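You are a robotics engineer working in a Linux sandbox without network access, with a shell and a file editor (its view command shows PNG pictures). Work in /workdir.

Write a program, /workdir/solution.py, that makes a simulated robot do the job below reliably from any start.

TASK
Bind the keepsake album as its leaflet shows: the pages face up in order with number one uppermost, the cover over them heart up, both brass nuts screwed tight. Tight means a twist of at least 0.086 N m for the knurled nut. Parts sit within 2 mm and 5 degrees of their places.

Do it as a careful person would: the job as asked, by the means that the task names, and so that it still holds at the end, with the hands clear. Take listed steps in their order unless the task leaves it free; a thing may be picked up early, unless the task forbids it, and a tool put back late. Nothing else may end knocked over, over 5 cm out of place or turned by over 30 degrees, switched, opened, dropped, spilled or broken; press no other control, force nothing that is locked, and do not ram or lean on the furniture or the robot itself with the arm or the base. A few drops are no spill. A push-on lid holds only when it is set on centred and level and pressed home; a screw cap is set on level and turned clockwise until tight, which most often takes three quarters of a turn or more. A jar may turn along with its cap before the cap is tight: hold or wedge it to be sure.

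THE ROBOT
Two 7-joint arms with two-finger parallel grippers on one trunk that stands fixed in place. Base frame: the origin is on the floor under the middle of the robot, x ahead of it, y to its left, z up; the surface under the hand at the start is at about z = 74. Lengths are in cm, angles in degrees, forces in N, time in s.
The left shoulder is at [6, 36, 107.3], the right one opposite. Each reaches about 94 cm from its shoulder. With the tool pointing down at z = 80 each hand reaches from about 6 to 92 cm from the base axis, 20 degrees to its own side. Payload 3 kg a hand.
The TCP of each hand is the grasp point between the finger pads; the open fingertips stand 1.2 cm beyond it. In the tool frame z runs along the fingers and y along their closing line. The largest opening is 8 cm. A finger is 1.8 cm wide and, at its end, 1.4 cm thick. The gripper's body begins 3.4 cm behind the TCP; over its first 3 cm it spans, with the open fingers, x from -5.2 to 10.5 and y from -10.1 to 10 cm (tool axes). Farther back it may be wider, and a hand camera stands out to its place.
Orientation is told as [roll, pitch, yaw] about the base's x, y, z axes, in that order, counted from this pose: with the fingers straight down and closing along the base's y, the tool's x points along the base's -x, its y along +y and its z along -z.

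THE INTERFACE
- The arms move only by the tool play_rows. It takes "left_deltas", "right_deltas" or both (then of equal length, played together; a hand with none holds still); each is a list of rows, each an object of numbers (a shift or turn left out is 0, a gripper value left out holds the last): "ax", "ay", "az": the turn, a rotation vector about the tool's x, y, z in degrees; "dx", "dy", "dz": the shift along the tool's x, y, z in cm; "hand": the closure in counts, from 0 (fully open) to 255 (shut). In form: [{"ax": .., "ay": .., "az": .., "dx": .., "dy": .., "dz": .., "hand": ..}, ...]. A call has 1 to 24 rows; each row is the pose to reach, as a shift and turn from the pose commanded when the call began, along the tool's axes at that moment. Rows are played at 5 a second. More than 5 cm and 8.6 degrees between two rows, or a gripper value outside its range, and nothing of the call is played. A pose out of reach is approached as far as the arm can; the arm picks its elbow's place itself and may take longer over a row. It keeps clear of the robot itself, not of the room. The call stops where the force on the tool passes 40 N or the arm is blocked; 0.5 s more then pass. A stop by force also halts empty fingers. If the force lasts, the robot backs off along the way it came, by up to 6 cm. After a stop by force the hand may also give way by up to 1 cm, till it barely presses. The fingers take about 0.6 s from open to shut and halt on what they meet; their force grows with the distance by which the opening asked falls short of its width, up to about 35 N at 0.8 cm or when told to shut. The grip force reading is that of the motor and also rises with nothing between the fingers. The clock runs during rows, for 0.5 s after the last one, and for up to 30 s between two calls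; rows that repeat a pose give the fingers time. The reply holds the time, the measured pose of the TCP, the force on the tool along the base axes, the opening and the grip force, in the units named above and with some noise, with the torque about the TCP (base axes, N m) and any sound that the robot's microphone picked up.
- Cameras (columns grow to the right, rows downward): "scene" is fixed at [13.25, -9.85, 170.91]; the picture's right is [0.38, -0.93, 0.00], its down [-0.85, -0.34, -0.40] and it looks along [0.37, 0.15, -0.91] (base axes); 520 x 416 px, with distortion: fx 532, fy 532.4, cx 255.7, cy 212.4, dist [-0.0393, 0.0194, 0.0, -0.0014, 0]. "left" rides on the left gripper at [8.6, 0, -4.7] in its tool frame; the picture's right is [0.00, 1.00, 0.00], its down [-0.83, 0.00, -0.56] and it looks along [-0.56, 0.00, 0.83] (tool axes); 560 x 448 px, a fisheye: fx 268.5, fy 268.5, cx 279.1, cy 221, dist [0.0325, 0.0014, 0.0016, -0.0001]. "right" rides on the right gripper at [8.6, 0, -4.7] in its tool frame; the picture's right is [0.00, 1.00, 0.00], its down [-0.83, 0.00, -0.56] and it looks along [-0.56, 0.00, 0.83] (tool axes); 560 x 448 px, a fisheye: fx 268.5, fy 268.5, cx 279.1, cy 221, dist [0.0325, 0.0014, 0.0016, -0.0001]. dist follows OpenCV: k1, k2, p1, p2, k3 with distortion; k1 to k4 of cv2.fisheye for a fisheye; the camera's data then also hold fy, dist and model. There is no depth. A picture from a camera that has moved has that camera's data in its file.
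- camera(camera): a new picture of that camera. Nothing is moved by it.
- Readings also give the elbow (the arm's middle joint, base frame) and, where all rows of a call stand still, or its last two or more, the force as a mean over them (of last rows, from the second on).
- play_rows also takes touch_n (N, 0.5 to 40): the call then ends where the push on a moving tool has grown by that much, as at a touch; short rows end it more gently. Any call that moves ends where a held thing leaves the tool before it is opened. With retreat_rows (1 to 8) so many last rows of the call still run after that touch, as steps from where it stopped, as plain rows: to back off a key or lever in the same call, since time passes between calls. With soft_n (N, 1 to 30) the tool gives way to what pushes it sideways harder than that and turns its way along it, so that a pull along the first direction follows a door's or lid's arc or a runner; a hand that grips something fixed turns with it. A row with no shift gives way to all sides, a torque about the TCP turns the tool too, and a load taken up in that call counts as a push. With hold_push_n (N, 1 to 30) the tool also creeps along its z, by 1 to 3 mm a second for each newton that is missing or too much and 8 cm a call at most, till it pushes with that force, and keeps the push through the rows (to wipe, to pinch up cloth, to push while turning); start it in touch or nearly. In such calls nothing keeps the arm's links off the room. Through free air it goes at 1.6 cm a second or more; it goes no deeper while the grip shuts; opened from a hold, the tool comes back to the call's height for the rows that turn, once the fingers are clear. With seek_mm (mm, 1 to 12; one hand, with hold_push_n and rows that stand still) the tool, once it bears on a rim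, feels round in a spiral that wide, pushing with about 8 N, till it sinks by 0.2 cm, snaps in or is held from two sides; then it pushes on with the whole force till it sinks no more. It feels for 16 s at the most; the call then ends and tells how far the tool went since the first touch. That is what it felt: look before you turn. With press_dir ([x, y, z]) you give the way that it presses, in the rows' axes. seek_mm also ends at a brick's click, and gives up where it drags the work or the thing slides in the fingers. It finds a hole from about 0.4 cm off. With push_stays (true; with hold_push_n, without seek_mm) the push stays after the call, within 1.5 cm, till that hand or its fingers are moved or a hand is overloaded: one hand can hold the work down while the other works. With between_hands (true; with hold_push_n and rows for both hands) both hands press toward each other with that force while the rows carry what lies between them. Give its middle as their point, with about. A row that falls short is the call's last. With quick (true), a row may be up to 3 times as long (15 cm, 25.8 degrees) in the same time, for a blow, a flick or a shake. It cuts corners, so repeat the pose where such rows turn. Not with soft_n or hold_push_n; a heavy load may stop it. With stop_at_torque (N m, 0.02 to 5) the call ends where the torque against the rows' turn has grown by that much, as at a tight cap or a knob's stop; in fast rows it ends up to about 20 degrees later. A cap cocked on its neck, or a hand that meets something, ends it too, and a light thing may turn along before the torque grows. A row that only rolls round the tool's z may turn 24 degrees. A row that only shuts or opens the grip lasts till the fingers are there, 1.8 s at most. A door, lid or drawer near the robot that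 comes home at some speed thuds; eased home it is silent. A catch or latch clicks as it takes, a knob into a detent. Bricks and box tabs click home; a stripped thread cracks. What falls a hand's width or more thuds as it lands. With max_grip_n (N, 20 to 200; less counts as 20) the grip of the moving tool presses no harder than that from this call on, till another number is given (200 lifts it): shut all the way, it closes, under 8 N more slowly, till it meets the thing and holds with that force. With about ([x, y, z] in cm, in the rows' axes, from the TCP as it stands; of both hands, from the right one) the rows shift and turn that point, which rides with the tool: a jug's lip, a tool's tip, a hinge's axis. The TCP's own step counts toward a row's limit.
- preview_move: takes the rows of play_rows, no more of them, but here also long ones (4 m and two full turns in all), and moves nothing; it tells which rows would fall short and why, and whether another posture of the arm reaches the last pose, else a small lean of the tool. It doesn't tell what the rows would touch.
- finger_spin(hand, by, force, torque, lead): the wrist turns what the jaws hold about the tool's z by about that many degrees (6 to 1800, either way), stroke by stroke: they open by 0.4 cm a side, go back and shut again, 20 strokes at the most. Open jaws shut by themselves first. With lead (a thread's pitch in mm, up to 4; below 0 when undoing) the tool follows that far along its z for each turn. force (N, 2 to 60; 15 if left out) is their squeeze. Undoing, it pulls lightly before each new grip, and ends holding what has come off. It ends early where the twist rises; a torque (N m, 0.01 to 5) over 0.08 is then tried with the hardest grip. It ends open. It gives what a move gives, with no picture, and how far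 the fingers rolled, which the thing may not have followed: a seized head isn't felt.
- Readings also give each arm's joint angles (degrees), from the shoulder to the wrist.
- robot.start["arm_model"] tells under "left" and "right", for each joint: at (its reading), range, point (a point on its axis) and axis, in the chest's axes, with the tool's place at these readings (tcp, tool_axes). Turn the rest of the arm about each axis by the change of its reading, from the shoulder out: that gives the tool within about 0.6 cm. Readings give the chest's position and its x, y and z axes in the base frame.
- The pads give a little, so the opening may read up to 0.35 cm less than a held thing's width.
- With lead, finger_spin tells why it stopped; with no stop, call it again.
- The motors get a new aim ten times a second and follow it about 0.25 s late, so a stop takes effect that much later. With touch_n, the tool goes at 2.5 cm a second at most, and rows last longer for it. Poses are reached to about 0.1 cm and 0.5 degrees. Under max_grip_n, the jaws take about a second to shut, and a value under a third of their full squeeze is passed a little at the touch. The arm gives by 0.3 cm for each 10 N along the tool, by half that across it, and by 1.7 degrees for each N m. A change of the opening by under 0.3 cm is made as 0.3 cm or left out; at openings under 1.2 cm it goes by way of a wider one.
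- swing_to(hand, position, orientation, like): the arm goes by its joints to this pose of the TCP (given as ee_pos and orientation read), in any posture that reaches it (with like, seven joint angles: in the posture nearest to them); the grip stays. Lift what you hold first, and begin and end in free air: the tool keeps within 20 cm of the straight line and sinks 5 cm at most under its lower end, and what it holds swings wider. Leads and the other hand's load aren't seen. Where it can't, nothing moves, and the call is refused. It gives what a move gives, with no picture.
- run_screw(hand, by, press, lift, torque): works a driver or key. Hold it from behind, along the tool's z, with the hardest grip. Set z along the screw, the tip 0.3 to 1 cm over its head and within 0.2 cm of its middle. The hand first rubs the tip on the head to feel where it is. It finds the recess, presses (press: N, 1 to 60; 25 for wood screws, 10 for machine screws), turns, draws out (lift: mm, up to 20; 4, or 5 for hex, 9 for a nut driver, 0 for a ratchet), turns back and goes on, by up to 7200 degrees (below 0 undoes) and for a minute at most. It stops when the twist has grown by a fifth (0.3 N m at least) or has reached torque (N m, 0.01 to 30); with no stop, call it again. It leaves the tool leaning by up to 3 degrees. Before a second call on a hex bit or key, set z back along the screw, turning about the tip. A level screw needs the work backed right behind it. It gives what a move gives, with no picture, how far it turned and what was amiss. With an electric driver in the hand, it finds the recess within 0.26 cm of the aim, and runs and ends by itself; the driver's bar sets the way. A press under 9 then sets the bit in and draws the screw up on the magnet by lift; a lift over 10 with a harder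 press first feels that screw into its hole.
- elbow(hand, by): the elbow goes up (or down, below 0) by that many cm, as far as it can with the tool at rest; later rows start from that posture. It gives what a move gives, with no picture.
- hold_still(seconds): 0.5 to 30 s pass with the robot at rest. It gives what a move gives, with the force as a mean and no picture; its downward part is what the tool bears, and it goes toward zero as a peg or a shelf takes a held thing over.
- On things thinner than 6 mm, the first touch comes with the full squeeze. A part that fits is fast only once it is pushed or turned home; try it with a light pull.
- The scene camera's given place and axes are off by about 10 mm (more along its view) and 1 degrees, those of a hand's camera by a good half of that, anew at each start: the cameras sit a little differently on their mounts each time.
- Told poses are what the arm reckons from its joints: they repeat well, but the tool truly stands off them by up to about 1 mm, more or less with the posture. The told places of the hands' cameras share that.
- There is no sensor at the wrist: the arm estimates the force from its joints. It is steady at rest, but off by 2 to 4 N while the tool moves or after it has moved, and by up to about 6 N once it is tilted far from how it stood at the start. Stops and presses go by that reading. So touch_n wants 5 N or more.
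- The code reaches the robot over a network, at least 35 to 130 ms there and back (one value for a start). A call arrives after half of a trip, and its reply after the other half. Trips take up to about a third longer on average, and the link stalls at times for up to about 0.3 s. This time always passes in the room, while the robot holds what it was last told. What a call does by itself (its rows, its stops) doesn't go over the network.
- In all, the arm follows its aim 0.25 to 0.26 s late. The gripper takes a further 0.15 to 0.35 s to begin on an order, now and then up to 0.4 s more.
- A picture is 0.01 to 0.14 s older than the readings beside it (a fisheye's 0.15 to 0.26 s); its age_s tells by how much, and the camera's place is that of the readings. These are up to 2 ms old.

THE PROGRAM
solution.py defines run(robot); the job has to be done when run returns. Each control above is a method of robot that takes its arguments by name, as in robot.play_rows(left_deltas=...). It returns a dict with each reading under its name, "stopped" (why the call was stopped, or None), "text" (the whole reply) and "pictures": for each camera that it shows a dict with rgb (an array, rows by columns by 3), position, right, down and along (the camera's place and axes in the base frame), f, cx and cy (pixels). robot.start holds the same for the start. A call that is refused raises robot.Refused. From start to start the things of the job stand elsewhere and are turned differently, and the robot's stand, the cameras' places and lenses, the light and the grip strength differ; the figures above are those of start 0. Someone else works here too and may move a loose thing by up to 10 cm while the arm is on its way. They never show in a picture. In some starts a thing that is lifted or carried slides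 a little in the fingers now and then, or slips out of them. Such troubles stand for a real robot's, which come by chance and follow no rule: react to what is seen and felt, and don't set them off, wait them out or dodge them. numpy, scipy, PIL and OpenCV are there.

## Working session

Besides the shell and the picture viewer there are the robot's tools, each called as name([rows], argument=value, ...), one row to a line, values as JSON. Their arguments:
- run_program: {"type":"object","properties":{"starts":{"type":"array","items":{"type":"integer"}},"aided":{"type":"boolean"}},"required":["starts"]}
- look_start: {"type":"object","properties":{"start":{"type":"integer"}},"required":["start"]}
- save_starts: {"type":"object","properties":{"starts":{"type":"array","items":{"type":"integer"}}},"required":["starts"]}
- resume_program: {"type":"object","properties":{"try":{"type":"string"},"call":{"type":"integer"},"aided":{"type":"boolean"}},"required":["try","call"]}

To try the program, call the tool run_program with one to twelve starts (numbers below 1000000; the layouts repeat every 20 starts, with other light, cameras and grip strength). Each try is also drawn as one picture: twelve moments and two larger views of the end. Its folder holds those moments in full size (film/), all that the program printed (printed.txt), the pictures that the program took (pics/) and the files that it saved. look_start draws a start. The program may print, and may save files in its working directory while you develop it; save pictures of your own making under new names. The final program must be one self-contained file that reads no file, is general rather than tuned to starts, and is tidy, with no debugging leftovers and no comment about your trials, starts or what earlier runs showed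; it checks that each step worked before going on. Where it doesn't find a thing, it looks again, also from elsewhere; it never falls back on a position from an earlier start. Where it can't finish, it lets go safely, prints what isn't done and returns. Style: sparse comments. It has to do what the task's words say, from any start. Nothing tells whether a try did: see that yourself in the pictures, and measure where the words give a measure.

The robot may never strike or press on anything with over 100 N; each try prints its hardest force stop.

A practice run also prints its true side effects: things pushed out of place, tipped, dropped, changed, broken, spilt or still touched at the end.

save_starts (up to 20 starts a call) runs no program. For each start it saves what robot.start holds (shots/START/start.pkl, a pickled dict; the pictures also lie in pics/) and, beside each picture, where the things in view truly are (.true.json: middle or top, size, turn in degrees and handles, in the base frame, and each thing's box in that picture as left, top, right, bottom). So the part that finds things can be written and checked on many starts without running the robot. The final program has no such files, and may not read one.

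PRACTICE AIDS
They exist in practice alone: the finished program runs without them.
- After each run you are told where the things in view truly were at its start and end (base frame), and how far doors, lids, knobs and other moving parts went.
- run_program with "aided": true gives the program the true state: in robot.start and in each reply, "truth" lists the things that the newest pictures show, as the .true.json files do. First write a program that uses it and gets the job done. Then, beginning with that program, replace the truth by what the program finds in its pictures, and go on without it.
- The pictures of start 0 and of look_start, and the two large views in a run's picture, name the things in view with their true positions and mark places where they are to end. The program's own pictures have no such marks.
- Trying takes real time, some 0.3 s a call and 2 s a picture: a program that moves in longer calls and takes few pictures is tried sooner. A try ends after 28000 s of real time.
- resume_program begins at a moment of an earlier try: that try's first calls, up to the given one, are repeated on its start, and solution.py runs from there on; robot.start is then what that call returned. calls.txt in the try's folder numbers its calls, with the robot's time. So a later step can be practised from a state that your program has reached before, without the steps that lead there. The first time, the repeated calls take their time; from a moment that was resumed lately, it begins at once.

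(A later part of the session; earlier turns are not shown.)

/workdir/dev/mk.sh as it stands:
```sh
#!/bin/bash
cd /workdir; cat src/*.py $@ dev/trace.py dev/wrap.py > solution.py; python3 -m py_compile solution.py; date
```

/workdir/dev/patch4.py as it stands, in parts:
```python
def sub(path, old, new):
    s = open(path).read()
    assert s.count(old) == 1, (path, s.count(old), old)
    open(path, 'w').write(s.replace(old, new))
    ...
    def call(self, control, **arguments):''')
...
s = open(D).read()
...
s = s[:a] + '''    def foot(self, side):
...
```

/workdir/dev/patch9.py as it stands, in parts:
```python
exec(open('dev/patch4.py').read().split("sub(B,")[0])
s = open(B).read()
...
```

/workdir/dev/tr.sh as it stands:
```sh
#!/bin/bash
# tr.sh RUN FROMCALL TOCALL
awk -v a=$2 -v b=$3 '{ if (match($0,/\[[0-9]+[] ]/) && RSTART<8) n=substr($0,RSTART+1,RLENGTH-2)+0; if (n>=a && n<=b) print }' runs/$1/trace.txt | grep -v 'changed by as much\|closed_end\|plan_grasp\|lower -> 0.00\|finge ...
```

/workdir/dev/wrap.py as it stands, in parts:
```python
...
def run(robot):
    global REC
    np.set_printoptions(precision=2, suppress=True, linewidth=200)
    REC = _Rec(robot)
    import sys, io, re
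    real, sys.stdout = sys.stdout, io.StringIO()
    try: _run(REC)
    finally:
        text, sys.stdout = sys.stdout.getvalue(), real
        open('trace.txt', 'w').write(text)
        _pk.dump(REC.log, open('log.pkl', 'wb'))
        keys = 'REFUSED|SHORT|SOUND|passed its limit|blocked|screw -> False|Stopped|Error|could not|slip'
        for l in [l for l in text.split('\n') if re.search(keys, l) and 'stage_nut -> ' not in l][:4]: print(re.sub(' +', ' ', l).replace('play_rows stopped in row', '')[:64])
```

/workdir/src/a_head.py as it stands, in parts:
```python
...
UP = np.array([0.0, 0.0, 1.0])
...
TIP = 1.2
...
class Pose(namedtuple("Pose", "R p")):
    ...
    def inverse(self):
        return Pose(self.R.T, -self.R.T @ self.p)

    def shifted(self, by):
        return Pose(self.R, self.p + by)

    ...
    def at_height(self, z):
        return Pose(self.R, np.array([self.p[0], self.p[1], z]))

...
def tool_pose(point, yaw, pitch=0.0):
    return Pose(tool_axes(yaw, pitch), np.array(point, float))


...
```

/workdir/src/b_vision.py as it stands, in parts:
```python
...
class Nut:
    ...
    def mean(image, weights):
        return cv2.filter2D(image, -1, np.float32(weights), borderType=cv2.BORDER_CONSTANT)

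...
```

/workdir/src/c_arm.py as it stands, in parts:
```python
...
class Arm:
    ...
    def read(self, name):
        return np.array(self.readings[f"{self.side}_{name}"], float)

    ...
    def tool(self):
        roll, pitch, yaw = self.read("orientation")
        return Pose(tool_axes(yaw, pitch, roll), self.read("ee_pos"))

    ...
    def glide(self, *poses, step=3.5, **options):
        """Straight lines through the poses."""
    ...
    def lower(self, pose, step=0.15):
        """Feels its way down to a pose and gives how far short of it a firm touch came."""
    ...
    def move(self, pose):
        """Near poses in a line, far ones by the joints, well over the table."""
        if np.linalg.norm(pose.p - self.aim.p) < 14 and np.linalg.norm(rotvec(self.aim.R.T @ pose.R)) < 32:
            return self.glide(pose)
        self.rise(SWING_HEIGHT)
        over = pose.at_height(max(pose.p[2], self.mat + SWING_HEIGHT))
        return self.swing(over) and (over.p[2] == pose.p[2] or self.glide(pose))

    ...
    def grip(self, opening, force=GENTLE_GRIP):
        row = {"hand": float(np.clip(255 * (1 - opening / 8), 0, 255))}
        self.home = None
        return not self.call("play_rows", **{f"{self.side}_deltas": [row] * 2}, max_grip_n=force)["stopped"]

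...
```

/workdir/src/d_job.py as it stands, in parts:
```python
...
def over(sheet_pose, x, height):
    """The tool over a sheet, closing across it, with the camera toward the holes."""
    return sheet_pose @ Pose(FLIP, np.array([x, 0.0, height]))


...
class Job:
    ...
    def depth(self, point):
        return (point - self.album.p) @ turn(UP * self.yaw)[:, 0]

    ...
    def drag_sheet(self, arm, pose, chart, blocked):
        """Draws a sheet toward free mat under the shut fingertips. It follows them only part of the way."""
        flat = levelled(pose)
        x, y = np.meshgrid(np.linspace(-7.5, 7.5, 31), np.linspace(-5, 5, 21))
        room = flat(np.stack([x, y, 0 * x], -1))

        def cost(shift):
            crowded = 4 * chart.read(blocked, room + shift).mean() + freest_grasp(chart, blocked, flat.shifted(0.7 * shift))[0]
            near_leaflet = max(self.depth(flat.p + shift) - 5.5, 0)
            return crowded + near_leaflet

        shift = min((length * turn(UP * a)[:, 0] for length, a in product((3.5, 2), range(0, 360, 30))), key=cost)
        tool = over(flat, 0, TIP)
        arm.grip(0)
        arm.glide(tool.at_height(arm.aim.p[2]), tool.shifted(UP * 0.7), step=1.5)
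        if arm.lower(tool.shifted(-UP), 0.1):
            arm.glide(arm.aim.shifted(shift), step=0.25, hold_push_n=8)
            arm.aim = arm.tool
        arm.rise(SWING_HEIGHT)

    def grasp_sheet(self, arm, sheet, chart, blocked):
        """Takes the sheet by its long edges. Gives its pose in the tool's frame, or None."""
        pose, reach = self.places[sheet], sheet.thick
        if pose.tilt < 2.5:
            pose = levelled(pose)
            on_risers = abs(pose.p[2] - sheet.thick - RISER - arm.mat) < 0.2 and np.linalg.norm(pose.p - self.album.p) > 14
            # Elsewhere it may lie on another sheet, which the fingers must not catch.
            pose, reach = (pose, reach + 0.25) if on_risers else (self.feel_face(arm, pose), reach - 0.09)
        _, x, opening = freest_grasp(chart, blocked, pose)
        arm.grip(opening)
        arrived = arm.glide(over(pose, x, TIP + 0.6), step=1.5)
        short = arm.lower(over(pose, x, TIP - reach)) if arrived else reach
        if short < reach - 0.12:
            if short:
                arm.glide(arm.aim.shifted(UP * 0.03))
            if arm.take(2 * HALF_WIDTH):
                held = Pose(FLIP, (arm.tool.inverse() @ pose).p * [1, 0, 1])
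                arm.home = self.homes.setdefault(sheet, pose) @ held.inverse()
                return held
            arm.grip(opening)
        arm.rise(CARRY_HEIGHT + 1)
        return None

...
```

run_program(starts=[252,254,259,247,248,249,251,253], aided=true)

```text
start 252: the program ran to its end; ended at 578 s after 422 calls; force stops 0; side effects: none; picture: runs/021_start252/film.png
truly, at the start (base frame, cm): page four middle [57.7, -25.6, 76.1], turned -90.0 degrees; page three middle [47.7, 24.4, 76.1], turned -90.0 degrees; page two middle [57.7, 24.4, 76.1], turned -90.0 degrees; page one middle [47.7, -25.6, 76.1], turned -90.0 degrees; front cover middle [37.7, 24.4, 76.1], turned -90.0 degrees; knurled nut middle [41.1, -1.6, 75.5], turned 141.0 degrees; knurled nut middle [64.4, -26.4, 74.6], turned -88.0 degrees; keepsake album leaflet middle [77.6, -3.3, 87.3], turned -92.0 degrees; back cover with posts middle [50.2, -0.6, 76.3], turned -90.0 degrees; keepsake album project board middle [46.2, -0.6, 74.9], turned -90.0 degrees; cardboard base middle [71.7, 48.9, 74.5], turned 70.0 degrees
truly, at the end (base frame, cm): page four middle [49.8, -0.5, 75.6], turned -90.0 degrees; page three middle [49.8, -0.5, 75.9], turned -90.0 degrees; page two middle [49.9, -0.5, 76.2], turned -90.0 degrees; page one middle [49.9, -0.5, 76.6], turned -90.0 degrees; front cover middle [49.9, -0.5, 76.9], turned -90.0 degrees; knurled nut middle [37.5, -0.8, 75.5], turned 147.0 degrees; knurled nut middle [64.4, -26.4, 74.6], turned -88.0 degrees

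start 254: the program ran to its end; ended at 616 s after 448 calls; force stops 0; side effects: none; picture: runs/021_start254/film.png
truly, at the start (base frame, cm): page four middle [57.7, -35.6, 76.1], turned -90.0 degrees; page three middle [47.7, 14.4, 76.1], turned -90.0 degrees; page two middle [57.7, 14.4, 76.1], turned -90.0 degrees; page one middle [47.7, -35.6, 76.1], turned -90.0 degrees; front cover middle [37.7, 14.4, 76.1], turned -90.0 degrees; knurled nut middle [37.4, -16.9, 75.5], turned 130.0 degrees; knurled nut middle [48.1, -25.8, 75.5], turned 137.0 degrees; back cover with posts middle [50.2, -10.6, 76.3], turned -90.0 degrees; keepsake album project board middle [46.2, -10.6, 74.9], turned -90.0 degrees; keepsake album leaflet middle [75.8, -10.3, 87.3], turned -92.0 degrees; cardboard base middle [56.5, 37.7, 74.5], turned 78.0 degrees
truly, at the end (base frame, cm): page four middle [50.2, -10.8, 76.0], turned -90.0 degrees; page three middle [50.2, -11.0, 76.3], turned -90.0 degrees; page two middle [56.9, 14.4, 76.1], turned -90.0 degrees; page one middle [46.6, -35.5, 76.1], turned -90.0 degrees; front cover middle [36.9, 14.6, 76.1], turned -90.0 degrees; knurled nut middle [36.4, -16.8, 75.5], turned 129.0 degrees; knurled nut middle [47.0, -25.7, 75.5], turned 137.0 degrees
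Stopped: page three could not be put on the posts face up. Not d

start 259: the program ran to its end; ended at 748 s after 515 calls; force stops 1, the hardest at 40 N; side effects: none; picture: runs/021_start259/film.png
truly, at the start (base frame, cm): page four middle [57.7, -20.6, 76.1], turned -90.0 degrees; page three middle [47.7, 29.4, 76.1], turned -90.0 degrees; page two middle [57.7, 29.4, 76.1], turned -90.0 degrees; page one middle [47.7, -20.6, 76.1], turned -90.0 degrees; front cover middle [37.7, 29.4, 76.1], turned -90.0 degrees; knurled nut middle [33.6, -22.5, 75.5], turned -170.0 degrees; knurled nut middle [48.8, -6.4, 75.5], turned 174.0 degrees; keepsake album leaflet middle [78.2, 2.3, 87.3], turned -92.0 degrees; back cover with posts middle [50.2, 4.4, 76.3], turned -90.0 degrees; keepsake album project board middle [46.2, 4.4, 74.9], turned -90.0 degrees; cardboard base middle [70.5, 53.7, 74.5], turned 96.0 degrees
truly, at the end (base frame, cm): page four middle [50.2, 4.4, 75.6], turned -90.0 degrees; page three middle [50.2, 4.4, 75.9], turned -90.0 degrees; page two middle [50.1, 4.4, 76.2], turned -90.0 degrees; page one middle [50.1, 4.4, 76.6], turned -90.0 degrees; front cover middle [50.1, 4.5, 76.9], turned -90.0 degrees; knurled nut middle [33.7, -22.5, 75.5], turned -171.0 degrees; knurled nut middle [48.8, -6.4, 75.5], turned 173.0 degrees
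 [477] STOP  13 (left hand): the force on the tool passed its li

start 247: the program ran to its end; ended at 514 s after 373 calls; force stops 0; side effects: none; picture: runs/021_start247/film.png
truly, at the start (base frame, cm): page four middle [57.7, -30.6, 76.1], turned -90.0 degrees; page three middle [47.7, 19.4, 76.1], turned -90.0 degrees; page two middle [57.7, 19.4, 76.1], turned -90.0 degrees; page one middle [47.7, -30.6, 76.1], turned -90.0 degrees; front cover middle [37.7, 19.4, 76.1], turned -90.0 degrees; knurled nut middle [55.5, -10.9, 75.5], turned 77.0 degrees; knurled nut middle [29.5, -23.1, 75.5], turned 162.0 degrees; cardboard base middle [70.4, 44.5, 74.5], turned 105.0 degrees; back cover with posts middle [50.2, -5.6, 76.3], turned -90.0 degrees; keepsake album project board middle [46.2, -5.6, 74.9], turned -90.0 degrees; keepsake album leaflet middle [77.2, -7.0, 87.3], turned -94.0 degrees
truly, at the end (base frame, cm): page four middle [50.3, -5.6, 75.6], turned -89.0 degrees; page three middle [50.3, -5.6, 75.9], turned -90.0 degrees; page two middle [50.3, -5.6, 76.2], turned -90.0 degrees; page one middle [50.3, -5.6, 76.6], turned -90.0 degrees; front cover middle [50.3, -5.6, 76.9], turned -90.0 degrees; knurled nut middle [55.3, -11.2, 75.5], turned 76.0 degrees; knurled nut middle [29.5, -23.1, 75.5], turned 162.0 degrees

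start 248: the program ran to its end; ended at 647 s after 458 calls; force stops 2, the hardest at 42 N; side effects: none; picture: runs/021_start248/film.png
truly, at the start (base frame, cm): page four middle [57.7, -20.6, 76.1], turned -90.0 degrees; page three middle [47.7, 29.4, 76.1], turned -90.0 degrees; page two middle [57.7, 29.4, 76.1], turned -90.0 degrees; page one middle [47.7, -20.6, 76.1], turned -90.0 degrees; front cover middle [37.7, 29.4, 76.1], turned -90.0 degrees; knurled nut middle [42.5, -5.8, 75.5], turned 26.0 degrees; knurled nut middle [33.5, -1.8, 75.5], turned -172.0 degrees; keepsake album leaflet middle [76.5, 1.8, 87.3], turned -86.0 degrees; cardboard base middle [66.0, 53.6, 74.5], turned 82.0 degrees; back cover with posts middle [50.2, 4.4, 76.3], turned -90.0 degrees; keepsake album project board middle [46.2, 4.4, 74.9], turned -90.0 degrees
truly, at the end (base frame, cm): page four middle [50.1, 4.4, 75.8], turned -90.0 degrees; page three middle [50.1, 4.4, 76.1], turned -90.0 degrees; page two middle [50.2, 4.4, 76.4], turned -90.0 degrees; page one middle [50.2, 4.4, 76.8], turned -90.0 degrees; front cover middle [50.2, 4.4, 77.1], turned -90.0 degrees; knurled nut middle [42.6, -5.8, 75.5], turned 26.0 degrees; knurled nut middle [33.6, -1.8, 75.5], turned -172.0 degrees
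 [211] STOP  4 (left hand): the force on the tool passed its lim
 [402] STOP  14 (left hand): the force on the tool passed its li

start 249: the program ran to its end; ended at 551 s after 395 calls; force stops 0; side effects: none; picture: runs/021_start249/film.png
truly, at the start (base frame, cm): page four middle [57.7, -20.6, 76.1], turned -90.0 degrees; page three middle [47.7, 29.4, 76.1], turned -90.0 degrees; page two middle [57.7, 29.4, 76.1], turned -90.0 degrees; page one middle [47.7, -20.6, 76.1], turned -90.0 degrees; front cover middle [37.7, 29.4, 76.1], turned -90.0 degrees; knurled nut middle [41.4, -26.7, 75.5], turned -171.0 degrees; knurled nut middle [50.8, -10.4, 75.5], turned -85.0 degrees; keepsake album leaflet middle [79.6, 2.1, 87.3], turned -102.0 degrees; back cover with posts middle [50.2, 4.4, 76.3], turned -90.0 degrees; keepsake album project board middle [46.2, 4.4, 74.9], turned -90.0 degrees; cardboard base middle [65.5, 51.4, 74.5], turned 82.0 degrees
truly, at the end (base frame, cm): page four middle [50.2, 4.4, 75.6], turned -90.0 degrees; page three middle [50.2, 4.4, 75.9], turned -90.0 degrees; page two middle [50.2, 4.4, 76.2], turned -90.0 degrees; page one middle [50.2, 4.4, 76.6], turned -90.0 degrees; front cover middle [50.2, 4.4, 76.9], turned -90.0 degrees; knurled nut middle [41.4, -26.7, 75.5], turned -171.0 degrees; knurled nut middle [50.8, -10.4, 75.5], turned -85.0 degrees

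start 251: the program ran to its end; ended at 598 s after 414 calls; force stops 0; side effects: none; picture: runs/021_start251/film.png
truly, at the start (base frame, cm): page four middle [62.7, -30.6, 76.1], turned -90.0 degrees; page three middle [52.7, 19.4, 76.1], turned -90.0 degrees; page two middle [62.7, 19.4, 76.1], turned -90.0 degrees; page one middle [52.7, -30.6, 76.1], turned -90.0 degrees; front cover middle [42.7, 19.4, 76.1], turned -90.0 degrees; knurled nut middle [30.9, 3.0, 74.6], turned 43.0 degrees; knurled nut middle [35.7, -5.3, 75.5], turned -157.0 degrees; keepsake album leaflet middle [82.7, -12.2, 87.3], turned -86.0 degrees; cardboard base middle [70.9, 43.8, 74.5], turned 84.0 degrees; back cover with posts middle [55.2, -5.6, 76.3], turned -90.0 degrees; keepsake album project board middle [51.2, -5.6, 74.9], turned -90.0 degrees
truly, at the end (base frame, cm): page four middle [55.3, -5.6, 75.6], turned -90.0 degrees; page three middle [55.2, -5.6, 75.9], turned -90.0 degrees; page two middle [55.3, -5.6, 76.2], turned -90.0 degrees; page one middle [55.2, -5.6, 76.6], turned -90.0 degrees; front cover middle [55.2, -5.6, 76.9], turned -90.0 degrees; knurled nut middle [30.9, 3.0, 74.6], turned 43.0 degrees; knurled nut middle [35.7, -5.3, 75.5], turned -157.0 degrees

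start 253: the program ran to its end; ended at 634 s after 453 calls; force stops 0; side effects: none; picture: runs/021_start253/film.png
truly, at the start (base frame, cm): page four middle [57.7, -25.6, 76.1], turned -90.0 degrees; page three middle [47.7, 24.4, 76.1], turned -90.0 degrees; page two middle [57.7, 24.4, 76.1], turned -90.0 degrees; page one middle [47.7, -25.6, 76.1], turned -90.0 degrees; front cover middle [37.7, 24.4, 76.1], turned -90.0 degrees; knurled nut middle [41.1, -17.5, 75.5], turned 84.0 degrees; knurled nut middle [61.7, -10.6, 75.5], turned 18.0 degrees; keepsake album leaflet middle [77.8, -5.1, 87.3], turned -90.0 degrees; back cover with posts middle [50.2, -0.6, 76.3], turned -90.0 degrees; cardboard base middle [74.1, 47.3, 74.5], turned 74.0 degrees; keepsake album project board middle [46.2, -0.6, 74.9], turned -90.0 degrees
truly, at the end (base frame, cm): page four middle [50.3, -0.5, 75.6], turned -90.0 degrees; page three middle [50.2, -0.5, 75.9], turned -90.0 degrees; page two middle [50.2, -0.5, 76.2], turned -90.0 degrees; page one middle [50.2, -0.5, 76.6], turned -90.0 degrees; front cover middle [50.2, -0.5, 76.9], turned -90.0 degrees; knurled nut middle [41.1, -17.5, 75.5], turned 84.0 degrees; knurled nut middle [61.7, -10.6, 75.5], turned 18.0 degrees
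```

```bash
cd /workdir && show(){ grep 'CHAOS\|pick_sheet\|thread_sheet\|> topple\|> drag\|passed its\|left the tool\|locate_sheet -> None\|> reseat\|> find_alb\|> clasp' runs/$1/trace.txt | sed 's/  */ /g; s/d nut.*//; s/<[^>]*>//; s/_sheet//; s/play_rows stopped in//' | cut -c1-120; }; echo 254; show 021_start254 | tail -n +8; echo 248; show 021_start248 | tail -n +8; dev/tr.sh 021_start248 203 213;  dev/tr.sh 021_start248 394 404;  dev/tr.sh 021_start259 468 479
```

```text
254
 [78] pick ->  four[45.5, -8.3, 75.4] y-82.0 t6
 [85] STOP  row 5 (right hand): the held thing left the tool; the commanded pose is now the measured one
 [87] thread -> False four[50.1, -10.6, 75.6] y-90.0 t0
 [128] pick ->  three[47.7, 14.4, 76.1] y-90.0 t1
 CHAOS drop at -2.5 -3.3 0
 [132] thread -> False three[53.6, -13.1, 75.7] y-89.0 t14
 [139 t187] > topple [left ]
 [144] pick -> None three[55.8, -13.1, 75.3] y-90.0 t5
 [157 t221] > drag [left  C A]
 [163] pick -> None three[54.5, -15.7, 75.3] y-90.0 t5
 [177 t256] > drag [left  C A]
 [183] pick -> None three[54.2, -19.1, 75.3] y-91.0 t6
 [195] pick ->  three[54.1, -19.1, 75.3] y-91.0 t5
 [213] thread -> False three[49.5, -13.3, 78.5] y-90.0 t0
 [219 t313] > find_album [left]
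 [227 t324] > reseat [left ]
 [227 t324] > clasp [left]
 [252] pick ->  three[47.7, 14.4, 76.1] y-90.0 t1
 [264] thread -> True three[50.3, -10.7, 76.3] y-90.0 t0
 [283] pick ->  three[50.2, -10.7, 76.3] y-90.0 t0
 [296] thread -> True three[50.2, -10.7, 76.3] y-90.0 t0
 [315] pick ->  three[50.2, -10.7, 76.3] y-90.0 t0
 [328] thread -> True three[50.1, -10.8, 76.3] y-90.0 t0
 [347] pick ->  three[50.1, -10.8, 76.3] y-90.0 t0
 [348] STOP  row 3 (left hand): the held thing left the tool; the commanded pose is now the measured one
 [350] thread -> False three[50.1, -10.8, 76.3] y-91.0 t0
 [366] pick ->  three[50.2, -10.8, 76.3] y-90.0 t0
 [379] thread -> True three[50.2, -10.9, 76.3] y-89.0 t0
 [398] pick ->  three[50.2, -10.8, 76.3] y-89.0 t0
 [411] thread -> True three[50.2, -10.9, 76.3] y-90.0 t0
 [430] pick ->  three[50.2, -10.9, 76.3] y-90.0 t0
 [443] thread -> True three[50.2, -11.0, 76.3] y-90.0 t0
248
 [114] pick ->  three[47.7, 29.4, 76.1] y-90.0 t1
 CHAOS drop at -2.3 5.2 -2
 [118] thread -> False three[45.0, 2.2, 75.5] y-93.0 t9
 [129] pick ->  three[45.0, 2.2, 75.5] y-92.0 t8
 [141] thread -> True three[50.2, 4.4, 75.9] y-90.0 t0
 [156] pick ->  e two[57.7, 29.4, 76.1] y-90.0 t1
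 CHAOS drop at 2.1 -3.3 -5
 [160] thread -> False e two[53.9, 6.5, 76.7] y-93.0 t35
 [167 t213] > topple [left ]
 [172] pick -> None e two[55.9, 6.4, 75.7] y-91.0 t12
 [179 t233] > topple [left ]
 [184] pick -> None e two[56.0, 6.4, 75.3] y-90.0 t5
 [196 t257] > drag [left  C A]
 [202] pick -> None e two[56.0, 9.6, 75.3] y-90.0 t5
 [211] STOP  row 4 (left hand): the force on the tool passed its limit at 42 N (the readings are from after the stop); t
 [212 t284] > drag [left  C A]
 [218] pick -> None e two[55.8, 11.1, 75.3] y-84.0 t5
 [231] pick ->  e two[55.7, 11.1, 75.4] y-83.0 t5
 [243] thread -> True e two[50.2, 4.2, 76.5] y-89.0 t2
 [259] pick ->  e one[47.8, -20.6, 76.2] y-90.0 t2
 CHAOS drop at 1.5 -3.3 1
 [263] thread -> False e one[54.0, 5.8, 76.7] y-88.0 t37
 [270 t366] > topple [right ]
 [277] pick -> None e one[56.3, 5.9, 75.3] y-91.0 t4
 [288 t395] > drag [right  C A]
 [294] pick -> None e one[55.7, 7.2, 75.3] y-90.0 t5
 [305 t421] > drag [right  C A]
 [311] pick -> None e one[55.9, 10.4, 75.3] y-90.0 t5
 [323] pick ->  e one[55.9, 10.4, 75.3] y-91.0 t4
 [335] thread -> True e one[50.3, 4.4, 76.8] y-88.0 t2
 [351] pick ->  cover[37.9, 29.4, 76.2] y-90.0 t1 posts[50.2, 4.4, 76.5] y-90.0 t2
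 CHAOS drop at -1.9 -5.0 -8
 [355] thread -> False cover[55.7, 2.5, 76.4] y-94.0 t27 posts[50.2, 4.4, 76.5] y-90.0 t2
 [362 t501] > topple [left ]
 [369] pick -> None cover[55.9, 2.3, 75.3] y-90.0 t5 posts[50.2, 4.4, 76.5] y-90.0 t2
 [380 t529] > drag [left  C A]
 [386] pick -> None cover[56.0, 0.1, 75.3] y-90.0 t5 posts[50.2, 4.4, 76.5] y-90.0 t2
 [397 t556] > drag [left  C A]
 [402] STOP  row 14 (left hand): the force on the tool passed its limit at 40 N (the readings are from after the stop); 
 [403] pick -> None cover[56.1, -1.9, 75.3] y-90.0 t5 posts[50.2, 4.4, 76.5] y-90.0 t2
 [414 t582] > drag [left  C A]
 [420] pick -> None cover[56.2, -4.3, 75.3] y-90.0 t5 posts[50.2, 4.4, 76.5] y-90.0 t2
 [432] pick ->  cover[56.2, -4.3, 75.3] y-90.0 t4 posts[50.2, 4.4, 76.5] y-90.0 t2
 [444] thread -> True cover[50.2, 4.4, 77.1] y-90.0 t2 posts[50.2, 4.4, 76.5] y-90.0 t2
 [447 t629] > clasp [left]
 [209] locate_sheet -> V e two[56.0, 9.6, 75.3] y-90.0 t5
 [209] is_seated -> False e two[56.0, 9.6, 75.3] y-90.0 t5
 [211] STOP play_rows stopped in row 4 (left hand): the force on the tool passed its limit at 42 N (the readings are from after the stop); the commanded pose is now the m
 [212 t284] > drag_sheet [left <[56.02 9.47 75.56] r[ 3.3 3.2 89.4]> C A]
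 [396] lower -> 1.61 
 [397 t556] > drag_sheet [left <[56.01 -0.08 75.6 ] r[ 3.8 3.6 90.1]> C A]
 [401] lower -> 1.12 
 [402] STOP play_rows stopped in row 14 (left hand): the force on the tool passed its limit at 40 N (the readings are from after the stop); the commanded pose is now the 
 [403] drag_sheet -> None N[42.5, -5.8, 75.5] y26.0 t0 N[33.6, -1.8, 75.5] y-172.0 t0
 [403] pick_sheet -> None cover[56.1, -1.9, 75.3] y-90.0 t5 posts[50.2, 4.4, 76.5] y-90.0 t2
 [472] locate_sheet -> V cover[55.8, 8.4, 75.7] y-89.0 t12 posts[50.2, 4.4, 76.3] y-90.0 t0
 [472] is_seated -> False cover[55.8, 8.4, 75.7] y-89.0 t12 posts[50.2, 4.4, 76.3] y-90.0 t0
 [472 t684] > drag_sheet [left <[55.84 8.44 75.91] r[ 9.6 9.3 90.4]> C A]
 [476] lower -> 0.77 
 [477] STOP play_rows stopped in row 13 (left hand): the force on the tool passed its limit at 40 N (the readings are from after the stop); the commanded pose is now the 
 [478] drag_sheet -> None N[33.7, -22.5, 75.5] y-171.0 t0 N[48.8, -6.4, 75.5] y173.0 t0
 [478] pick_sheet -> None cover[56.1, 10.2, 75.3] y-90.0 t5 posts[50.2, 4.4, 76.3] y-90.0 t0
```

```bash
cd /workdir && cat > /tmp/p.py <<'E'
exec(open('dev/patch4.py').read().split("sub(B,")[0])
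sub(D,"near_leaflet = max(self.depth(flat.p + shift) - 5.5, 0)","near_leaflet = max(self.depth(flat.p + shift) - max(self.depth(flat.p), 5.5), 0)")
sub(D,'''        tool = over(flat, 0, TIP)
        arm.grip(0)
        arm.glide(tool.at_height(arm.aim.p[2]), tool.shifted(UP * 0.7), step=1.5)
        if arm.lower(tool.shifted(-UP), 0.1):
''','''        tool = tool_pose(flat.p + UP * TIP, self.yaw)
        arm.grip(0)
        if arm.move(tool.shifted(UP * 3)) and arm.glide(tool.shifted(UP * 0.7), step=1.5) and arm.lower(tool.shifted(-UP), 0.1):
''')
sub(D,"arrived = arm.glide(over(pose, x, TIP + 0.6), step=1.5)","arrived = arm.glide(over(pose, x, TIP + 0.6), step=0.5, touch_n=15)")
E
python3 /tmp/p.py
cat > dev/chaos6.py <<'E'


# ---- dev chaos: lets go of each sheet once at a random point of its real way, to practise recovery
import random as _rnd
_C = {'rng': None, 'job': None, 'done': [], 'left': None}
_play0 = Arm.play
def _play(s, poses, **o):
    if _C['rng'] is None: _C['rng'] = _rnd.Random(float(s.robot.start['pictures']['left']['rgb'].mean()) + SALT)
    r, job = _C['rng'], _C['job']
    if s.home is not None and s.opening > 4 and len(job.stack) not in _C['done'] and len(job.stack) < 5:
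        if _C['left'] is None: _C['left'] = r.uniform(1, 33)
        last = s.aim.p
        for k, p in enumerate(poses):
            _C['left'] -= np.linalg.norm(p.p - last); last = p.p
            if _C['left'] < 0:
                _C['done'].append(len(job.stack)); _C['left'] = None
                _play0(s, poses[:k + 1], **o)
                s.grip(s.opening + 1.4); s.call('hold_still', seconds=0.5)
                print('  CHAOS drop at', job.album.inverse()(p.p))
                return False
    return _play0(s, poses, **o)
Arm.play = _play
_init0 = Job.__init__
def _init(s, robot):
    _init0(s, robot); _C['job'] = s
Job.__init__ = _init
def _nofasten(s): s.tight = [1, -1]
Job.fasten = _nofasten
SALT = 0
E
dev/mk.sh dev/chaos6.py
```

```text
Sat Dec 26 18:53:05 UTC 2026
```

run_program(starts=[260,261,262,263,264,265,266,267,269,274,277,278], aided=true)

```text
start 260: the program ran to its end; ended at 430 s after 331 calls; force stops 0; side effects: none; picture: runs/022_start260/film.png
truly, at the start (base frame, cm): page four middle [62.7, -30.6, 76.1], turned -90.0 degrees; page three middle [52.7, 19.4, 76.1], turned -90.0 degrees; page two middle [62.7, 19.4, 76.1], turned -90.0 degrees; page one middle [52.7, -30.6, 76.1], turned -90.0 degrees; front cover middle [42.7, 19.4, 76.1], turned -90.0 degrees; knurled nut middle [35.0, -0.5, 75.5], turned -69.0 degrees; knurled nut middle [44.8, -3.4, 75.5], turned -28.0 degrees; keepsake album leaflet middle [82.7, -8.2, 87.3], turned -94.0 degrees; back cover with posts middle [55.2, -5.6, 76.3], turned -90.0 degrees; keepsake album project board middle [51.2, -5.6, 74.9], turned -90.0 degrees; cardboard base middle [71.0, 42.4, 74.5], turned 90.0 degrees
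truly, at the end (base frame, cm): page four middle [55.2, -5.6, 75.6], turned -90.0 degrees; page three middle [55.2, -5.6, 75.9], turned -89.0 degrees; page two middle [55.2, -5.6, 76.2], turned -89.0 degrees; page one middle [55.2, -5.6, 76.6], turned -90.0 degrees; front cover middle [55.2, -5.5, 76.9], turned -90.0 degrees; knurled nut middle [35.0, -0.5, 75.5], turned -69.0 degrees; knurled nut middle [44.8, -3.4, 75.5], turned -28.0 degrees

start 261: the program ran to its end; ended at 401 s after 295 calls; force stops 0; side effects: none; picture: runs/022_start261/film.png
truly, at the start (base frame, cm): page four middle [57.7, -20.6, 76.1], turned -90.0 degrees; page three middle [47.7, 29.4, 76.1], turned -90.0 degrees; page two middle [57.7, 29.4, 76.1], turned -90.0 degrees; page one middle [47.7, -20.6, 76.1], turned -90.0 degrees; front cover middle [37.7, 29.4, 76.1], turned -90.0 degrees; knurled nut middle [52.3, -8.5, 75.5], turned -155.0 degrees; knurled nut middle [29.8, -11.3, 75.5], turned 12.0 degrees; keepsake album leaflet middle [78.4, 3.2, 87.3], turned -97.0 degrees; back cover with posts middle [50.2, 4.4, 76.3], turned -90.0 degrees; keepsake album project board middle [46.2, 4.4, 74.9], turned -90.0 degrees; cardboard base middle [72.7, 50.7, 74.5], turned 84.0 degrees
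truly, at the end (base frame, cm): page four middle [50.2, 4.4, 75.6], turned -90.0 degrees; page three middle [50.2, 4.3, 75.9], turned -90.0 degrees; page two middle [50.2, 4.3, 76.2], turned -90.0 degrees; page one middle [50.2, 4.4, 76.6], turned -91.0 degrees; front cover middle [50.2, 4.3, 76.9], turned -90.0 degrees; knurled nut middle [52.3, -8.5, 75.5], turned -155.0 degrees; knurled nut middle [29.8, -11.3, 75.5], turned 12.0 degrees

start 262: the program ran to its end; ended at 406 s after 317 calls; force stops 0; side effects: none; picture: runs/022_start262/film.png
truly, at the start (base frame, cm): page four middle [57.7, -20.6, 76.1], turned -90.0 degrees; page three middle [47.7, 29.4, 76.1], turned -90.0 degrees; page two middle [57.7, 29.4, 76.1], turned -90.0 degrees; page one middle [47.7, -20.6, 76.1], turned -90.0 degrees; front cover middle [37.7, 29.4, 76.1], turned -90.0 degrees; knurled nut middle [60.3, 4.6, 75.5], turned -167.0 degrees; knurled nut middle [44.0, 9.4, 75.5], turned 101.0 degrees; keepsake album leaflet middle [77.3, 10.7, 87.3], turned -91.0 degrees; cardboard base middle [55.9, 54.9, 74.5], turned 102.0 degrees; back cover with posts middle [50.2, 4.4, 76.3], turned -90.0 degrees; keepsake album project board middle [46.2, 4.4, 74.9], turned -90.0 degrees
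truly, at the end (base frame, cm): page four middle [50.1, 4.4, 75.6], turned -90.0 degrees; page three middle [50.1, 4.3, 75.9], turned -90.0 degrees; page two middle [50.1, 4.3, 76.2], turned -90.0 degrees; page one middle [50.1, 4.4, 76.6], turned -90.0 degrees; front cover middle [50.1, 4.4, 76.9], turned -90.0 degrees; knurled nut middle [60.3, 4.6, 75.5], turned -167.0 degrees; knurled nut middle [44.0, 9.4, 75.5], turned 101.0 degrees

start 263: the program ran to its end; ended at 432 s after 312 calls; force stops 0; side effects: none; picture: runs/022_start263/film.png
truly, at the start (base frame, cm): page four middle [62.7, -30.6, 76.1], turned -90.0 degrees; page three middle [52.7, 19.4, 76.1], turned -90.0 degrees; page two middle [62.7, 19.4, 76.1], turned -90.0 degrees; page one middle [52.7, -30.6, 76.1], turned -90.0 degrees; front cover middle [42.7, 19.4, 76.1], turned -90.0 degrees; knurled nut middle [41.3, -7.2, 75.5], turned -17.0 degrees; knurled nut middle [36.1, -36.0, 75.5], turned 135.0 degrees; back cover with posts middle [55.2, -5.6, 76.3], turned -90.0 degrees; keepsake album project board middle [51.2, -5.6, 74.9], turned -90.0 degrees; keepsake album leaflet middle [82.2, -10.3, 87.3], turned -87.0 degrees
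truly, at the end (base frame, cm): page four middle [55.1, -5.3, 75.6], turned -90.0 degrees; page three middle [55.1, -5.4, 75.9], turned -90.0 degrees; page two middle [55.1, -5.3, 76.2], turned -90.0 degrees; page one middle [55.1, -5.3, 76.6], turned -90.0 degrees; front cover middle [55.1, -5.3, 76.9], turned -90.0 degrees; knurled nut middle [41.3, -6.9, 75.5], turned -17.0 degrees; knurled nut middle [36.1, -35.8, 75.5], turned 135.0 degrees

start 264: the program ran to its end; ended at 400 s after 296 calls; force stops 0; side effects: none; picture: runs/022_start264/film.png
truly, at the start (base frame, cm): page four middle [57.7, -25.6, 76.1], turned -90.0 degrees; page three middle [47.7, 24.4, 76.1], turned -90.0 degrees; page two middle [57.7, 24.4, 76.1], turned -90.0 degrees; page one middle [47.7, -25.6, 76.1], turned -90.0 degrees; front cover middle [37.7, 24.4, 76.1], turned -90.0 degrees; knurled nut middle [35.0, -26.1, 75.5], turned 33.0 degrees; knurled nut middle [60.4, -15.3, 75.5], turned -40.0 degrees; keepsake album leaflet middle [78.7, 3.7, 87.3], turned -92.0 degrees; back cover with posts middle [50.2, -0.6, 76.3], turned -90.0 degrees; keepsake album project board middle [46.2, -0.6, 74.9], turned -90.0 degrees; cardboard base middle [69.3, 50.0, 74.5], turned 94.0 degrees
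truly, at the end (base frame, cm): page four middle [50.3, -0.6, 75.6], turned -90.0 degrees; page three middle [50.2, -0.6, 75.9], turned -90.0 degrees; page two middle [50.2, -0.6, 76.2], turned -90.0 degrees; page one middle [50.3, -0.6, 76.6], turned -90.0 degrees; front cover middle [50.3, -0.6, 76.9], turned -90.0 degrees; knurled nut middle [35.0, -26.1, 75.5], turned 33.0 degrees; knurled nut middle [60.5, -15.3, 75.5], turned -40.0 degrees

start 265: the program ran to its end; ended at 390 s after 308 calls; force stops 0; side effects: none; picture: runs/022_start265/film.png
truly, at the start (base frame, cm): page four middle [57.7, -30.6, 76.1], turned -90.0 degrees; page three middle [47.7, 19.4, 76.1], turned -90.0 degrees; page two middle [57.7, 19.4, 76.1], turned -90.0 degrees; page one middle [47.7, -30.6, 76.1], turned -90.0 degrees; front cover middle [37.7, 19.4, 76.1], turned -90.0 degrees; knurled nut middle [38.7, -12.6, 75.5], turned -30.0 degrees; knurled nut middle [30.8, -11.7, 75.5], turned -74.0 degrees; keepsake album leaflet middle [75.7, 0.4, 87.3], turned -90.0 degrees; cardboard base middle [52.4, 42.9, 74.5], turned 103.0 degrees; back cover with posts middle [50.2, -5.6, 76.3], turned -90.0 degrees; keepsake album project board middle [46.2, -5.6, 74.9], turned -90.0 degrees
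truly, at the end (base frame, cm): page four middle [50.2, -5.6, 75.6], turned -90.0 degrees; page three middle [50.1, -5.6, 75.9], turned -90.0 degrees; page two middle [50.2, -5.5, 76.2], turned -90.0 degrees; page one middle [50.2, -5.6, 76.6], turned -90.0 degrees; front cover middle [50.2, -5.6, 76.9], turned -90.0 degrees; knurled nut middle [38.7, -12.6, 75.5], turned -30.0 degrees; knurled nut middle [30.8, -11.7, 75.5], turned -74.0 degrees

start 266: the program ran to its end; ended at 377 s after 294 calls; force stops 0; side effects: none; picture: runs/022_start266/film.png
truly, at the start (base frame, cm): page four middle [57.7, -30.6, 76.1], turned -90.0 degrees; page three middle [47.7, 19.4, 76.1], turned -90.0 degrees; page two middle [57.7, 19.4, 76.1], turned -90.0 degrees; page one middle [47.7, -30.6, 76.1], turned -90.0 degrees; front cover middle [37.7, 19.4, 76.1], turned -90.0 degrees; knurled nut middle [37.8, -17.5, 75.5], turned 127.0 degrees; knurled nut middle [28.1, -25.0, 74.9], turned 89.0 degrees; back cover with posts middle [50.2, -5.6, 76.3], turned -90.0 degrees; cardboard base middle [63.6, 43.9, 74.5], turned 102.0 degrees; keepsake album project board middle [46.2, -5.6, 74.9], turned -90.0 degrees; keepsake album leaflet middle [75.8, -8.6, 87.3], turned -91.0 degrees
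truly, at the end (base frame, cm): page four middle [50.3, -5.6, 75.6], turned -90.0 degrees; page three middle [50.3, -5.6, 75.9], turned -90.0 degrees; page two middle [50.3, -5.7, 76.2], turned -90.0 degrees; page one middle [50.3, -5.7, 76.6], turned -90.0 degrees; front cover middle [50.3, -5.6, 76.9], turned -90.0 degrees; knurled nut middle [37.8, -17.5, 75.5], turned 127.0 degrees; knurled nut middle [28.1, -25.0, 74.9], turned 89.0 degrees

start 267: the program ran to its end; ended at 387 s after 291 calls; force stops 0; side effects: none; picture: runs/022_start267/film.png
truly, at the start (base frame, cm): page four middle [57.7, -30.6, 76.1], turned -90.0 degrees; page three middle [47.7, 19.4, 76.1], turned -90.0 degrees; page two middle [57.7, 19.4, 76.1], turned -90.0 degrees; page one middle [47.7, -30.6, 76.1], turned -90.0 degrees; front cover middle [37.7, 19.4, 76.1], turned -90.0 degrees; knurled nut middle [55.5, -10.9, 75.5], turned 77.0 degrees; knurled nut middle [29.5, -23.1, 75.5], turned 162.0 degrees; back cover with posts middle [50.2, -5.6, 76.3], turned -90.0 degrees; keepsake album project board middle [46.2, -5.6, 74.9], turned -90.0 degrees; keepsake album leaflet middle [77.2, -7.0, 87.3], turned -94.0 degrees; cardboard base middle [70.4, 44.5, 74.5], turned 105.0 degrees
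truly, at the end (base frame, cm): page four middle [50.3, -5.6, 75.6], turned -90.0 degrees; page three middle [50.2, -5.5, 75.9], turned -90.0 degrees; page two middle [50.3, -5.5, 76.2], turned -90.0 degrees; page one middle [50.2, -5.6, 76.6], turned -90.0 degrees; front cover middle [50.2, -5.5, 76.9], turned -90.0 degrees; knurled nut middle [55.5, -10.9, 75.5], turned 77.0 degrees; knurled nut middle [29.5, -23.1, 75.5], turned 162.0 degrees

start 269: the program ran to its end; ended at 384 s after 291 calls; force stops 0; side effects: none; picture: runs/022_start269/film.png
truly, at the start (base frame, cm): page four middle [57.7, -20.6, 76.1], turned -90.0 degrees; page three middle [47.7, 29.4, 76.1], turned -90.0 degrees; page two middle [57.7, 29.4, 76.1], turned -90.0 degrees; page one middle [47.7, -20.6, 76.1], turned -90.0 degrees; front cover middle [37.7, 29.4, 76.1], turned -90.0 degrees; knurled nut middle [41.4, -26.7, 75.5], turned -171.0 degrees; knurled nut middle [50.8, -10.4, 75.5], turned -85.0 degrees; cardboard base middle [65.5, 51.4, 74.5], turned 82.0 degrees; keepsake album leaflet middle [79.6, 2.1, 87.3], turned -102.0 degrees; back cover with posts middle [50.2, 4.4, 76.3], turned -90.0 degrees; keepsake album project board middle [46.2, 4.4, 74.9], turned -90.0 degrees
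truly, at the end (base frame, cm): page four middle [50.3, 4.3, 75.6], turned -90.0 degrees; page three middle [50.3, 4.3, 75.9], turned -90.0 degrees; page two middle [50.3, 4.3, 76.2], turned -90.0 degrees; page one middle [50.3, 4.4, 76.6], turned -90.0 degrees; front cover middle [50.3, 4.3, 76.9], turned -90.0 degrees; knurled nut middle [41.4, -26.7, 75.5], turned -171.0 degrees; knurled nut middle [50.8, -10.4, 75.5], turned -85.0 degrees

start 274: the program ran to its end; ended at 366 s after 223 calls; force stops 0; side effects: none; picture: runs/022_start274/film.png
truly, at the start (base frame, cm): page four middle [57.7, -35.6, 76.1], turned -90.0 degrees; page three middle [47.7, 14.4, 76.1], turned -90.0 degrees; page two middle [57.7, 14.4, 76.1], turned -90.0 degrees; page one middle [47.7, -35.6, 76.1], turned -90.0 degrees; front cover middle [37.7, 14.4, 76.1], turned -90.0 degrees; knurled nut middle [37.4, -16.9, 75.5], turned 130.0 degrees; knurled nut middle [48.1, -25.8, 75.5], turned 137.0 degrees; keepsake album project board middle [46.2, -10.6, 74.9], turned -90.0 degrees; back cover with posts middle [50.2, -10.6, 76.3], turned -90.0 degrees; keepsake album leaflet middle [75.8, -10.3, 87.3], turned -92.0 degrees; cardboard base middle [56.5, 37.7, 74.5], turned 78.0 degrees
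truly, at the end (base frame, cm): page four middle [53.2, -27.8, 75.8], turned -95.0 degrees; page three middle [47.7, 14.4, 76.1], turned -90.0 degrees; page two middle [57.7, 14.4, 76.1], turned -90.0 degrees; page one middle [47.3, -35.4, 76.1], turned -98.0 degrees; front cover middle [37.8, 14.4, 76.1], turned -90.0 degrees; knurled nut middle [37.4, -16.9, 75.5], turned 130.0 degrees; knurled nut middle [48.1, -25.8, 75.5], turned 137.0 degrees
Stopped: page four could not be put on the posts face up. Not do

start 277: the program ran to its end; ended at 358 s after 295 calls; force stops 0; side effects: none; picture: runs/022_start277/film.png
truly, at the start (base frame, cm): page four middle [57.7, -20.6, 76.1], turned -90.0 degrees; page three middle [47.7, 29.4, 76.1], turned -90.0 degrees; page two middle [57.7, 29.4, 76.1], turned -90.0 degrees; page one middle [47.7, -20.6, 76.1], turned -90.0 degrees; front cover middle [37.7, 29.4, 76.1], turned -90.0 degrees; knurled nut middle [28.3, -23.9, 74.9], turned 93.0 degrees; knurled nut middle [28.3, -13.7, 74.6], turned 105.0 degrees; keepsake album leaflet middle [76.8, -3.3, 87.3], turned -96.0 degrees; back cover with posts middle [50.2, 4.4, 76.3], turned -90.0 degrees; keepsake album project board middle [46.2, 4.4, 74.9], turned -90.0 degrees; cardboard base middle [54.1, 54.3, 74.5], turned 101.0 degrees
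truly, at the end (base frame, cm): page four middle [50.3, 4.4, 75.6], turned -90.0 degrees; page three middle [50.3, 4.5, 75.9], turned -90.0 degrees; page two middle [50.3, 4.5, 76.2], turned -90.0 degrees; page one middle [50.3, 4.5, 76.6], turned -90.0 degrees; front cover middle [50.3, 4.5, 76.9], turned -90.0 degrees; knurled nut middle [28.3, -23.9, 74.9], turned 93.0 degrees; knurled nut middle [28.3, -13.7, 74.6], turned 105.0 degrees
 REFUSED swing_to it found no way there; nothing moved

start 278: the program ran to its end; ended at 563 s after 401 calls; force stops 0; side effects: none; picture: runs/022_start278/film.png
truly, at the start (base frame, cm): page four middle [67.7, -20.6, 76.1], turned -90.0 degrees; page three middle [57.7, 29.4, 76.1], turned -90.0 degrees; page two middle [67.7, 29.4, 76.1], turned -90.0 degrees; page one middle [57.7, -20.6, 76.1], turned -90.0 degrees; front cover middle [47.7, 29.4, 76.1], turned -90.0 degrees; knurled nut middle [50.0, 11.5, 75.5], turned -93.0 degrees; knurled nut middle [53.4, -2.6, 75.5], turned -18.0 degrees; back cover with posts middle [60.2, 4.4, 76.3], turned -90.0 degrees; keepsake album project board middle [56.2, 4.4, 74.9], turned -90.0 degrees; cardboard base middle [71.7, 54.9, 74.5], turned 81.0 degrees; keepsake album leaflet middle [88.9, 9.3, 87.3], turned -91.0 degrees
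truly, at the end (base frame, cm): page four middle [60.3, 4.4, 75.6], turned -90.0 degrees; page three middle [60.3, 4.3, 75.9], turned -90.0 degrees; page two middle [60.3, 4.4, 76.2], turned -90.0 degrees; page one middle [60.3, 4.4, 76.6], turned -90.0 degrees; front cover middle [60.3, 4.4, 76.9], turned -90.0 degrees; knurled nut middle [50.0, 11.4, 75.5], turned -93.0 degrees; knurled nut middle [53.4, -2.6, 75.5], turned -18.0 degrees
```

```bash
cd /workdir && show(){ grep 'CHAOS\|pick_sheet\|thread_sheet\|> topple\|> drag\|passed its\|left the tool\|locate_sheet -> None\|> reseat\|> find_alb\|> clasp' runs/$1/trace.txt | sed 's/  */ /g; s/d nut.*//; s/<[^>]*>//; s/_sheet//; s/play_rows stopped in//' | cut -c1-120; }; echo 274; dev/tr.sh 022_start274 50 110 150 | grep -v 'is_seated'; echo 278; show 022_start278 | tail -n +3; grep -c CHAOS runs/022*/trace.txt | tr '\n' ' '; grep -c '> topple' runs/022*/trace.txt | cut -d: -f2| tr '\n' ' '; grep -c '> drag' runs/022*/trace.txt | cut -d: -f2| tr '\n' ' '
```

```text
274
 [50] pick_sheet -> <[-0.01 -0. 0.63] rf[0. 0. 0.]> four[57.8, -35.6, 76.2] y-90.0 t2
 CHAOS drop at [-18.32 -2.55 4.7 ]
 [54] thread_sheet -> False four[52.7, -28.9, 75.8] y-90.0 t15
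The fingers have lost page four; looking for it.
 [61] locate_sheet -> V four[52.7, -28.9, 75.8] y-90.0 t15
 [61 t76] > topple_sheet [right <[ 52.81 -28.88 75.96] r[11.5 11.7 89.5]>]
 [66] topple_sheet -> None N[37.4, -16.9, 75.5] y130.0 t0 N[48.1, -25.8, 75.5] y137.0 t0
 [66] pick_sheet -> None four[52.8, -28.9, 75.9] y-91.0 t17
 [73] locate_sheet -> V four[52.8, -28.9, 75.9] y-91.0 t17
 [73 t96] > drag_sheet [right <[ 52.9 -28.85 76.08] r[13.3 13.2 88.1]> C A]
 [80] lower -> 1.05 
 [82] drag_sheet -> None N[37.4, -16.9, 75.5] y130.0 t0 N[48.1, -25.8, 75.5] y137.0 t0
 [82] pick_sheet -> None four[52.9, -28.4, 75.9] y-91.0 t17
 [89] locate_sheet -> V four[52.9, -28.4, 75.9] y-91.0 t17
 [89 t126] > topple_sheet [right <[ 52.94 -28.33 76.07] r[13. 12.9 87.8]>]
 [94] topple_sheet -> None N[37.4, -16.9, 75.5] y130.0 t0 N[48.1, -25.8, 75.5] y137.0 t0
 [94] pick_sheet -> None four[53.0, -28.4, 76.0] y-92.0 t19
 [101] locate_sheet -> V four[53.0, -28.4, 76.0] y-92.0 t19
 [101 t144] > drag_sheet [right <[ 53.08 -28.33 76.16] r[14.9 14.7 87.1]> C A]
 [108] lower -> 0.95 
 [110] drag_sheet -> None N[37.4, -16.9, 75.5] y130.0 t0 N[48.1, -25.8, 75.5] y137.0 t0
 [110] pick_sheet -> None four[53.0, -28.3, 76.0] y-93.0 t19
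278
 [50] pick ->  four[67.7, -20.6, 76.1] y-90.0 t1
 [52] STOP  row 6 (right hand): the held thing left the tool; the commanded pose is now the measured one
 [53] thread -> False four[64.0, -15.8, 75.7] y-90.0 t13
 [63 t75] > topple [right ]
 [68] pick -> None four[62.8, -15.9, 75.1] y-90.0 t0
 [83 t117] > drag [right  C A]
 [92] pick -> None four[62.9, -15.3, 75.1] y-92.0 t0
 [108] pick ->  four[62.9, -15.3, 75.1] y-92.0 t0
 [109] STOP  row 4 (right hand): the held thing left the tool; the commanded pose is now the measured one
 [111] thread -> False four[62.8, -14.8, 75.1] y-92.0 t0
 [127] pick ->  four[62.8, -14.8, 75.1] y-92.0 t0
 CHAOS drop at [-17.05 -1.35 4.71]
 [131] thread -> False four[61.5, -12.7, 75.7] y-91.0 t12
 [138 t198] > topple [right ]
 [143] pick -> None four[62.6, -12.7, 75.1] y-88.0 t0
 [159] pick ->  four[62.6, -12.7, 75.1] y-88.0 t0
 [171] thread -> True four[60.3, 4.4, 75.6] y-90.0 t0
 [208] pick ->  three[57.8, 29.3, 76.1] y-90.0 t0
 CHAOS drop at [-2.63 0. 4.05]
 [214] thread -> False three[60.1, 1.7, 75.9] y-90.0 t0
 [230] pick ->  three[60.1, 1.7, 75.9] y-90.0 t0
 [242] thread -> True three[60.3, 4.3, 75.9] y-90.0 t0
 [257] pick ->  e two[67.8, 29.3, 76.1] y-90.0 t2
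 CHAOS drop at [23.04 -5.79 4.7 ]
 [261] thread -> False e two[66.3, 27.3, 76.1] y-90.0 t0
 [272] pick ->  e two[66.3, 27.3, 76.1] y-90.0 t0
 [284] thread -> True e two[60.3, 4.5, 76.2] y-90.0 t0
 [300] pick ->  e one[55.8, -21.4, 76.1] y-66.0 t0
 CHAOS drop at [-25.84 4.41 2.46]
 [304] thread -> False e one[55.8, -21.5, 76.1] y-66.0 t0
 [315] pick ->  e one[55.9, -21.4, 76.1] y-66.0 t1
 [327] thread -> True e one[60.3, 4.5, 76.6] y-90.0 t0
 [343] pick ->  cover[47.8, 29.3, 76.2] y-90.0 t2 posts[60.3, 4.4, 76.3] y-90.0 t0
 CHAOS drop at [20.59 7.25 4.79]
 [347] thread -> False cover[53.2, 25.1, 75.6] y-90.0 t11 posts[60.3, 4.4, 76.3] y-90.0 t0
 [354 t488] > topple [left ]
 [359] pick -> None cover[52.8, 25.1, 75.1] y-91.0 t0 posts[60.3, 4.4, 76.3] y-90.0 t0
 [375] pick ->  cover[52.8, 25.1, 75.1] y-91.0 t0 posts[60.3, 4.4, 76.3] y-90.0 t0
 [387] thread -> True cover[60.3, 4.4, 76.9] y-90.0 t0 posts[60.3, 4.4, 76.3] y-90.0 t0
 [390 t545] > clasp [left]
runs/022_start260/trace.txt:5 runs/022_start261/trace.txt:5 runs/022_start262/trace.txt:5 runs/022_start263/trace.txt:5 runs/022_start264/trace.txt:5 runs/022_start265/trace.txt:5 runs/022_start266/trace.txt:5 runs/022_start267/trace.txt:5 runs/022_start269/trace.txt:5 runs/022_start274/trace.txt:1 runs/022_start277/trace.txt:5 runs/022_start278/trace.txt:5 1 0 1 1 0 0 1 0 0 2 0 3 0 0 0 1 0 0 0 0 0 9 0 1 
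```

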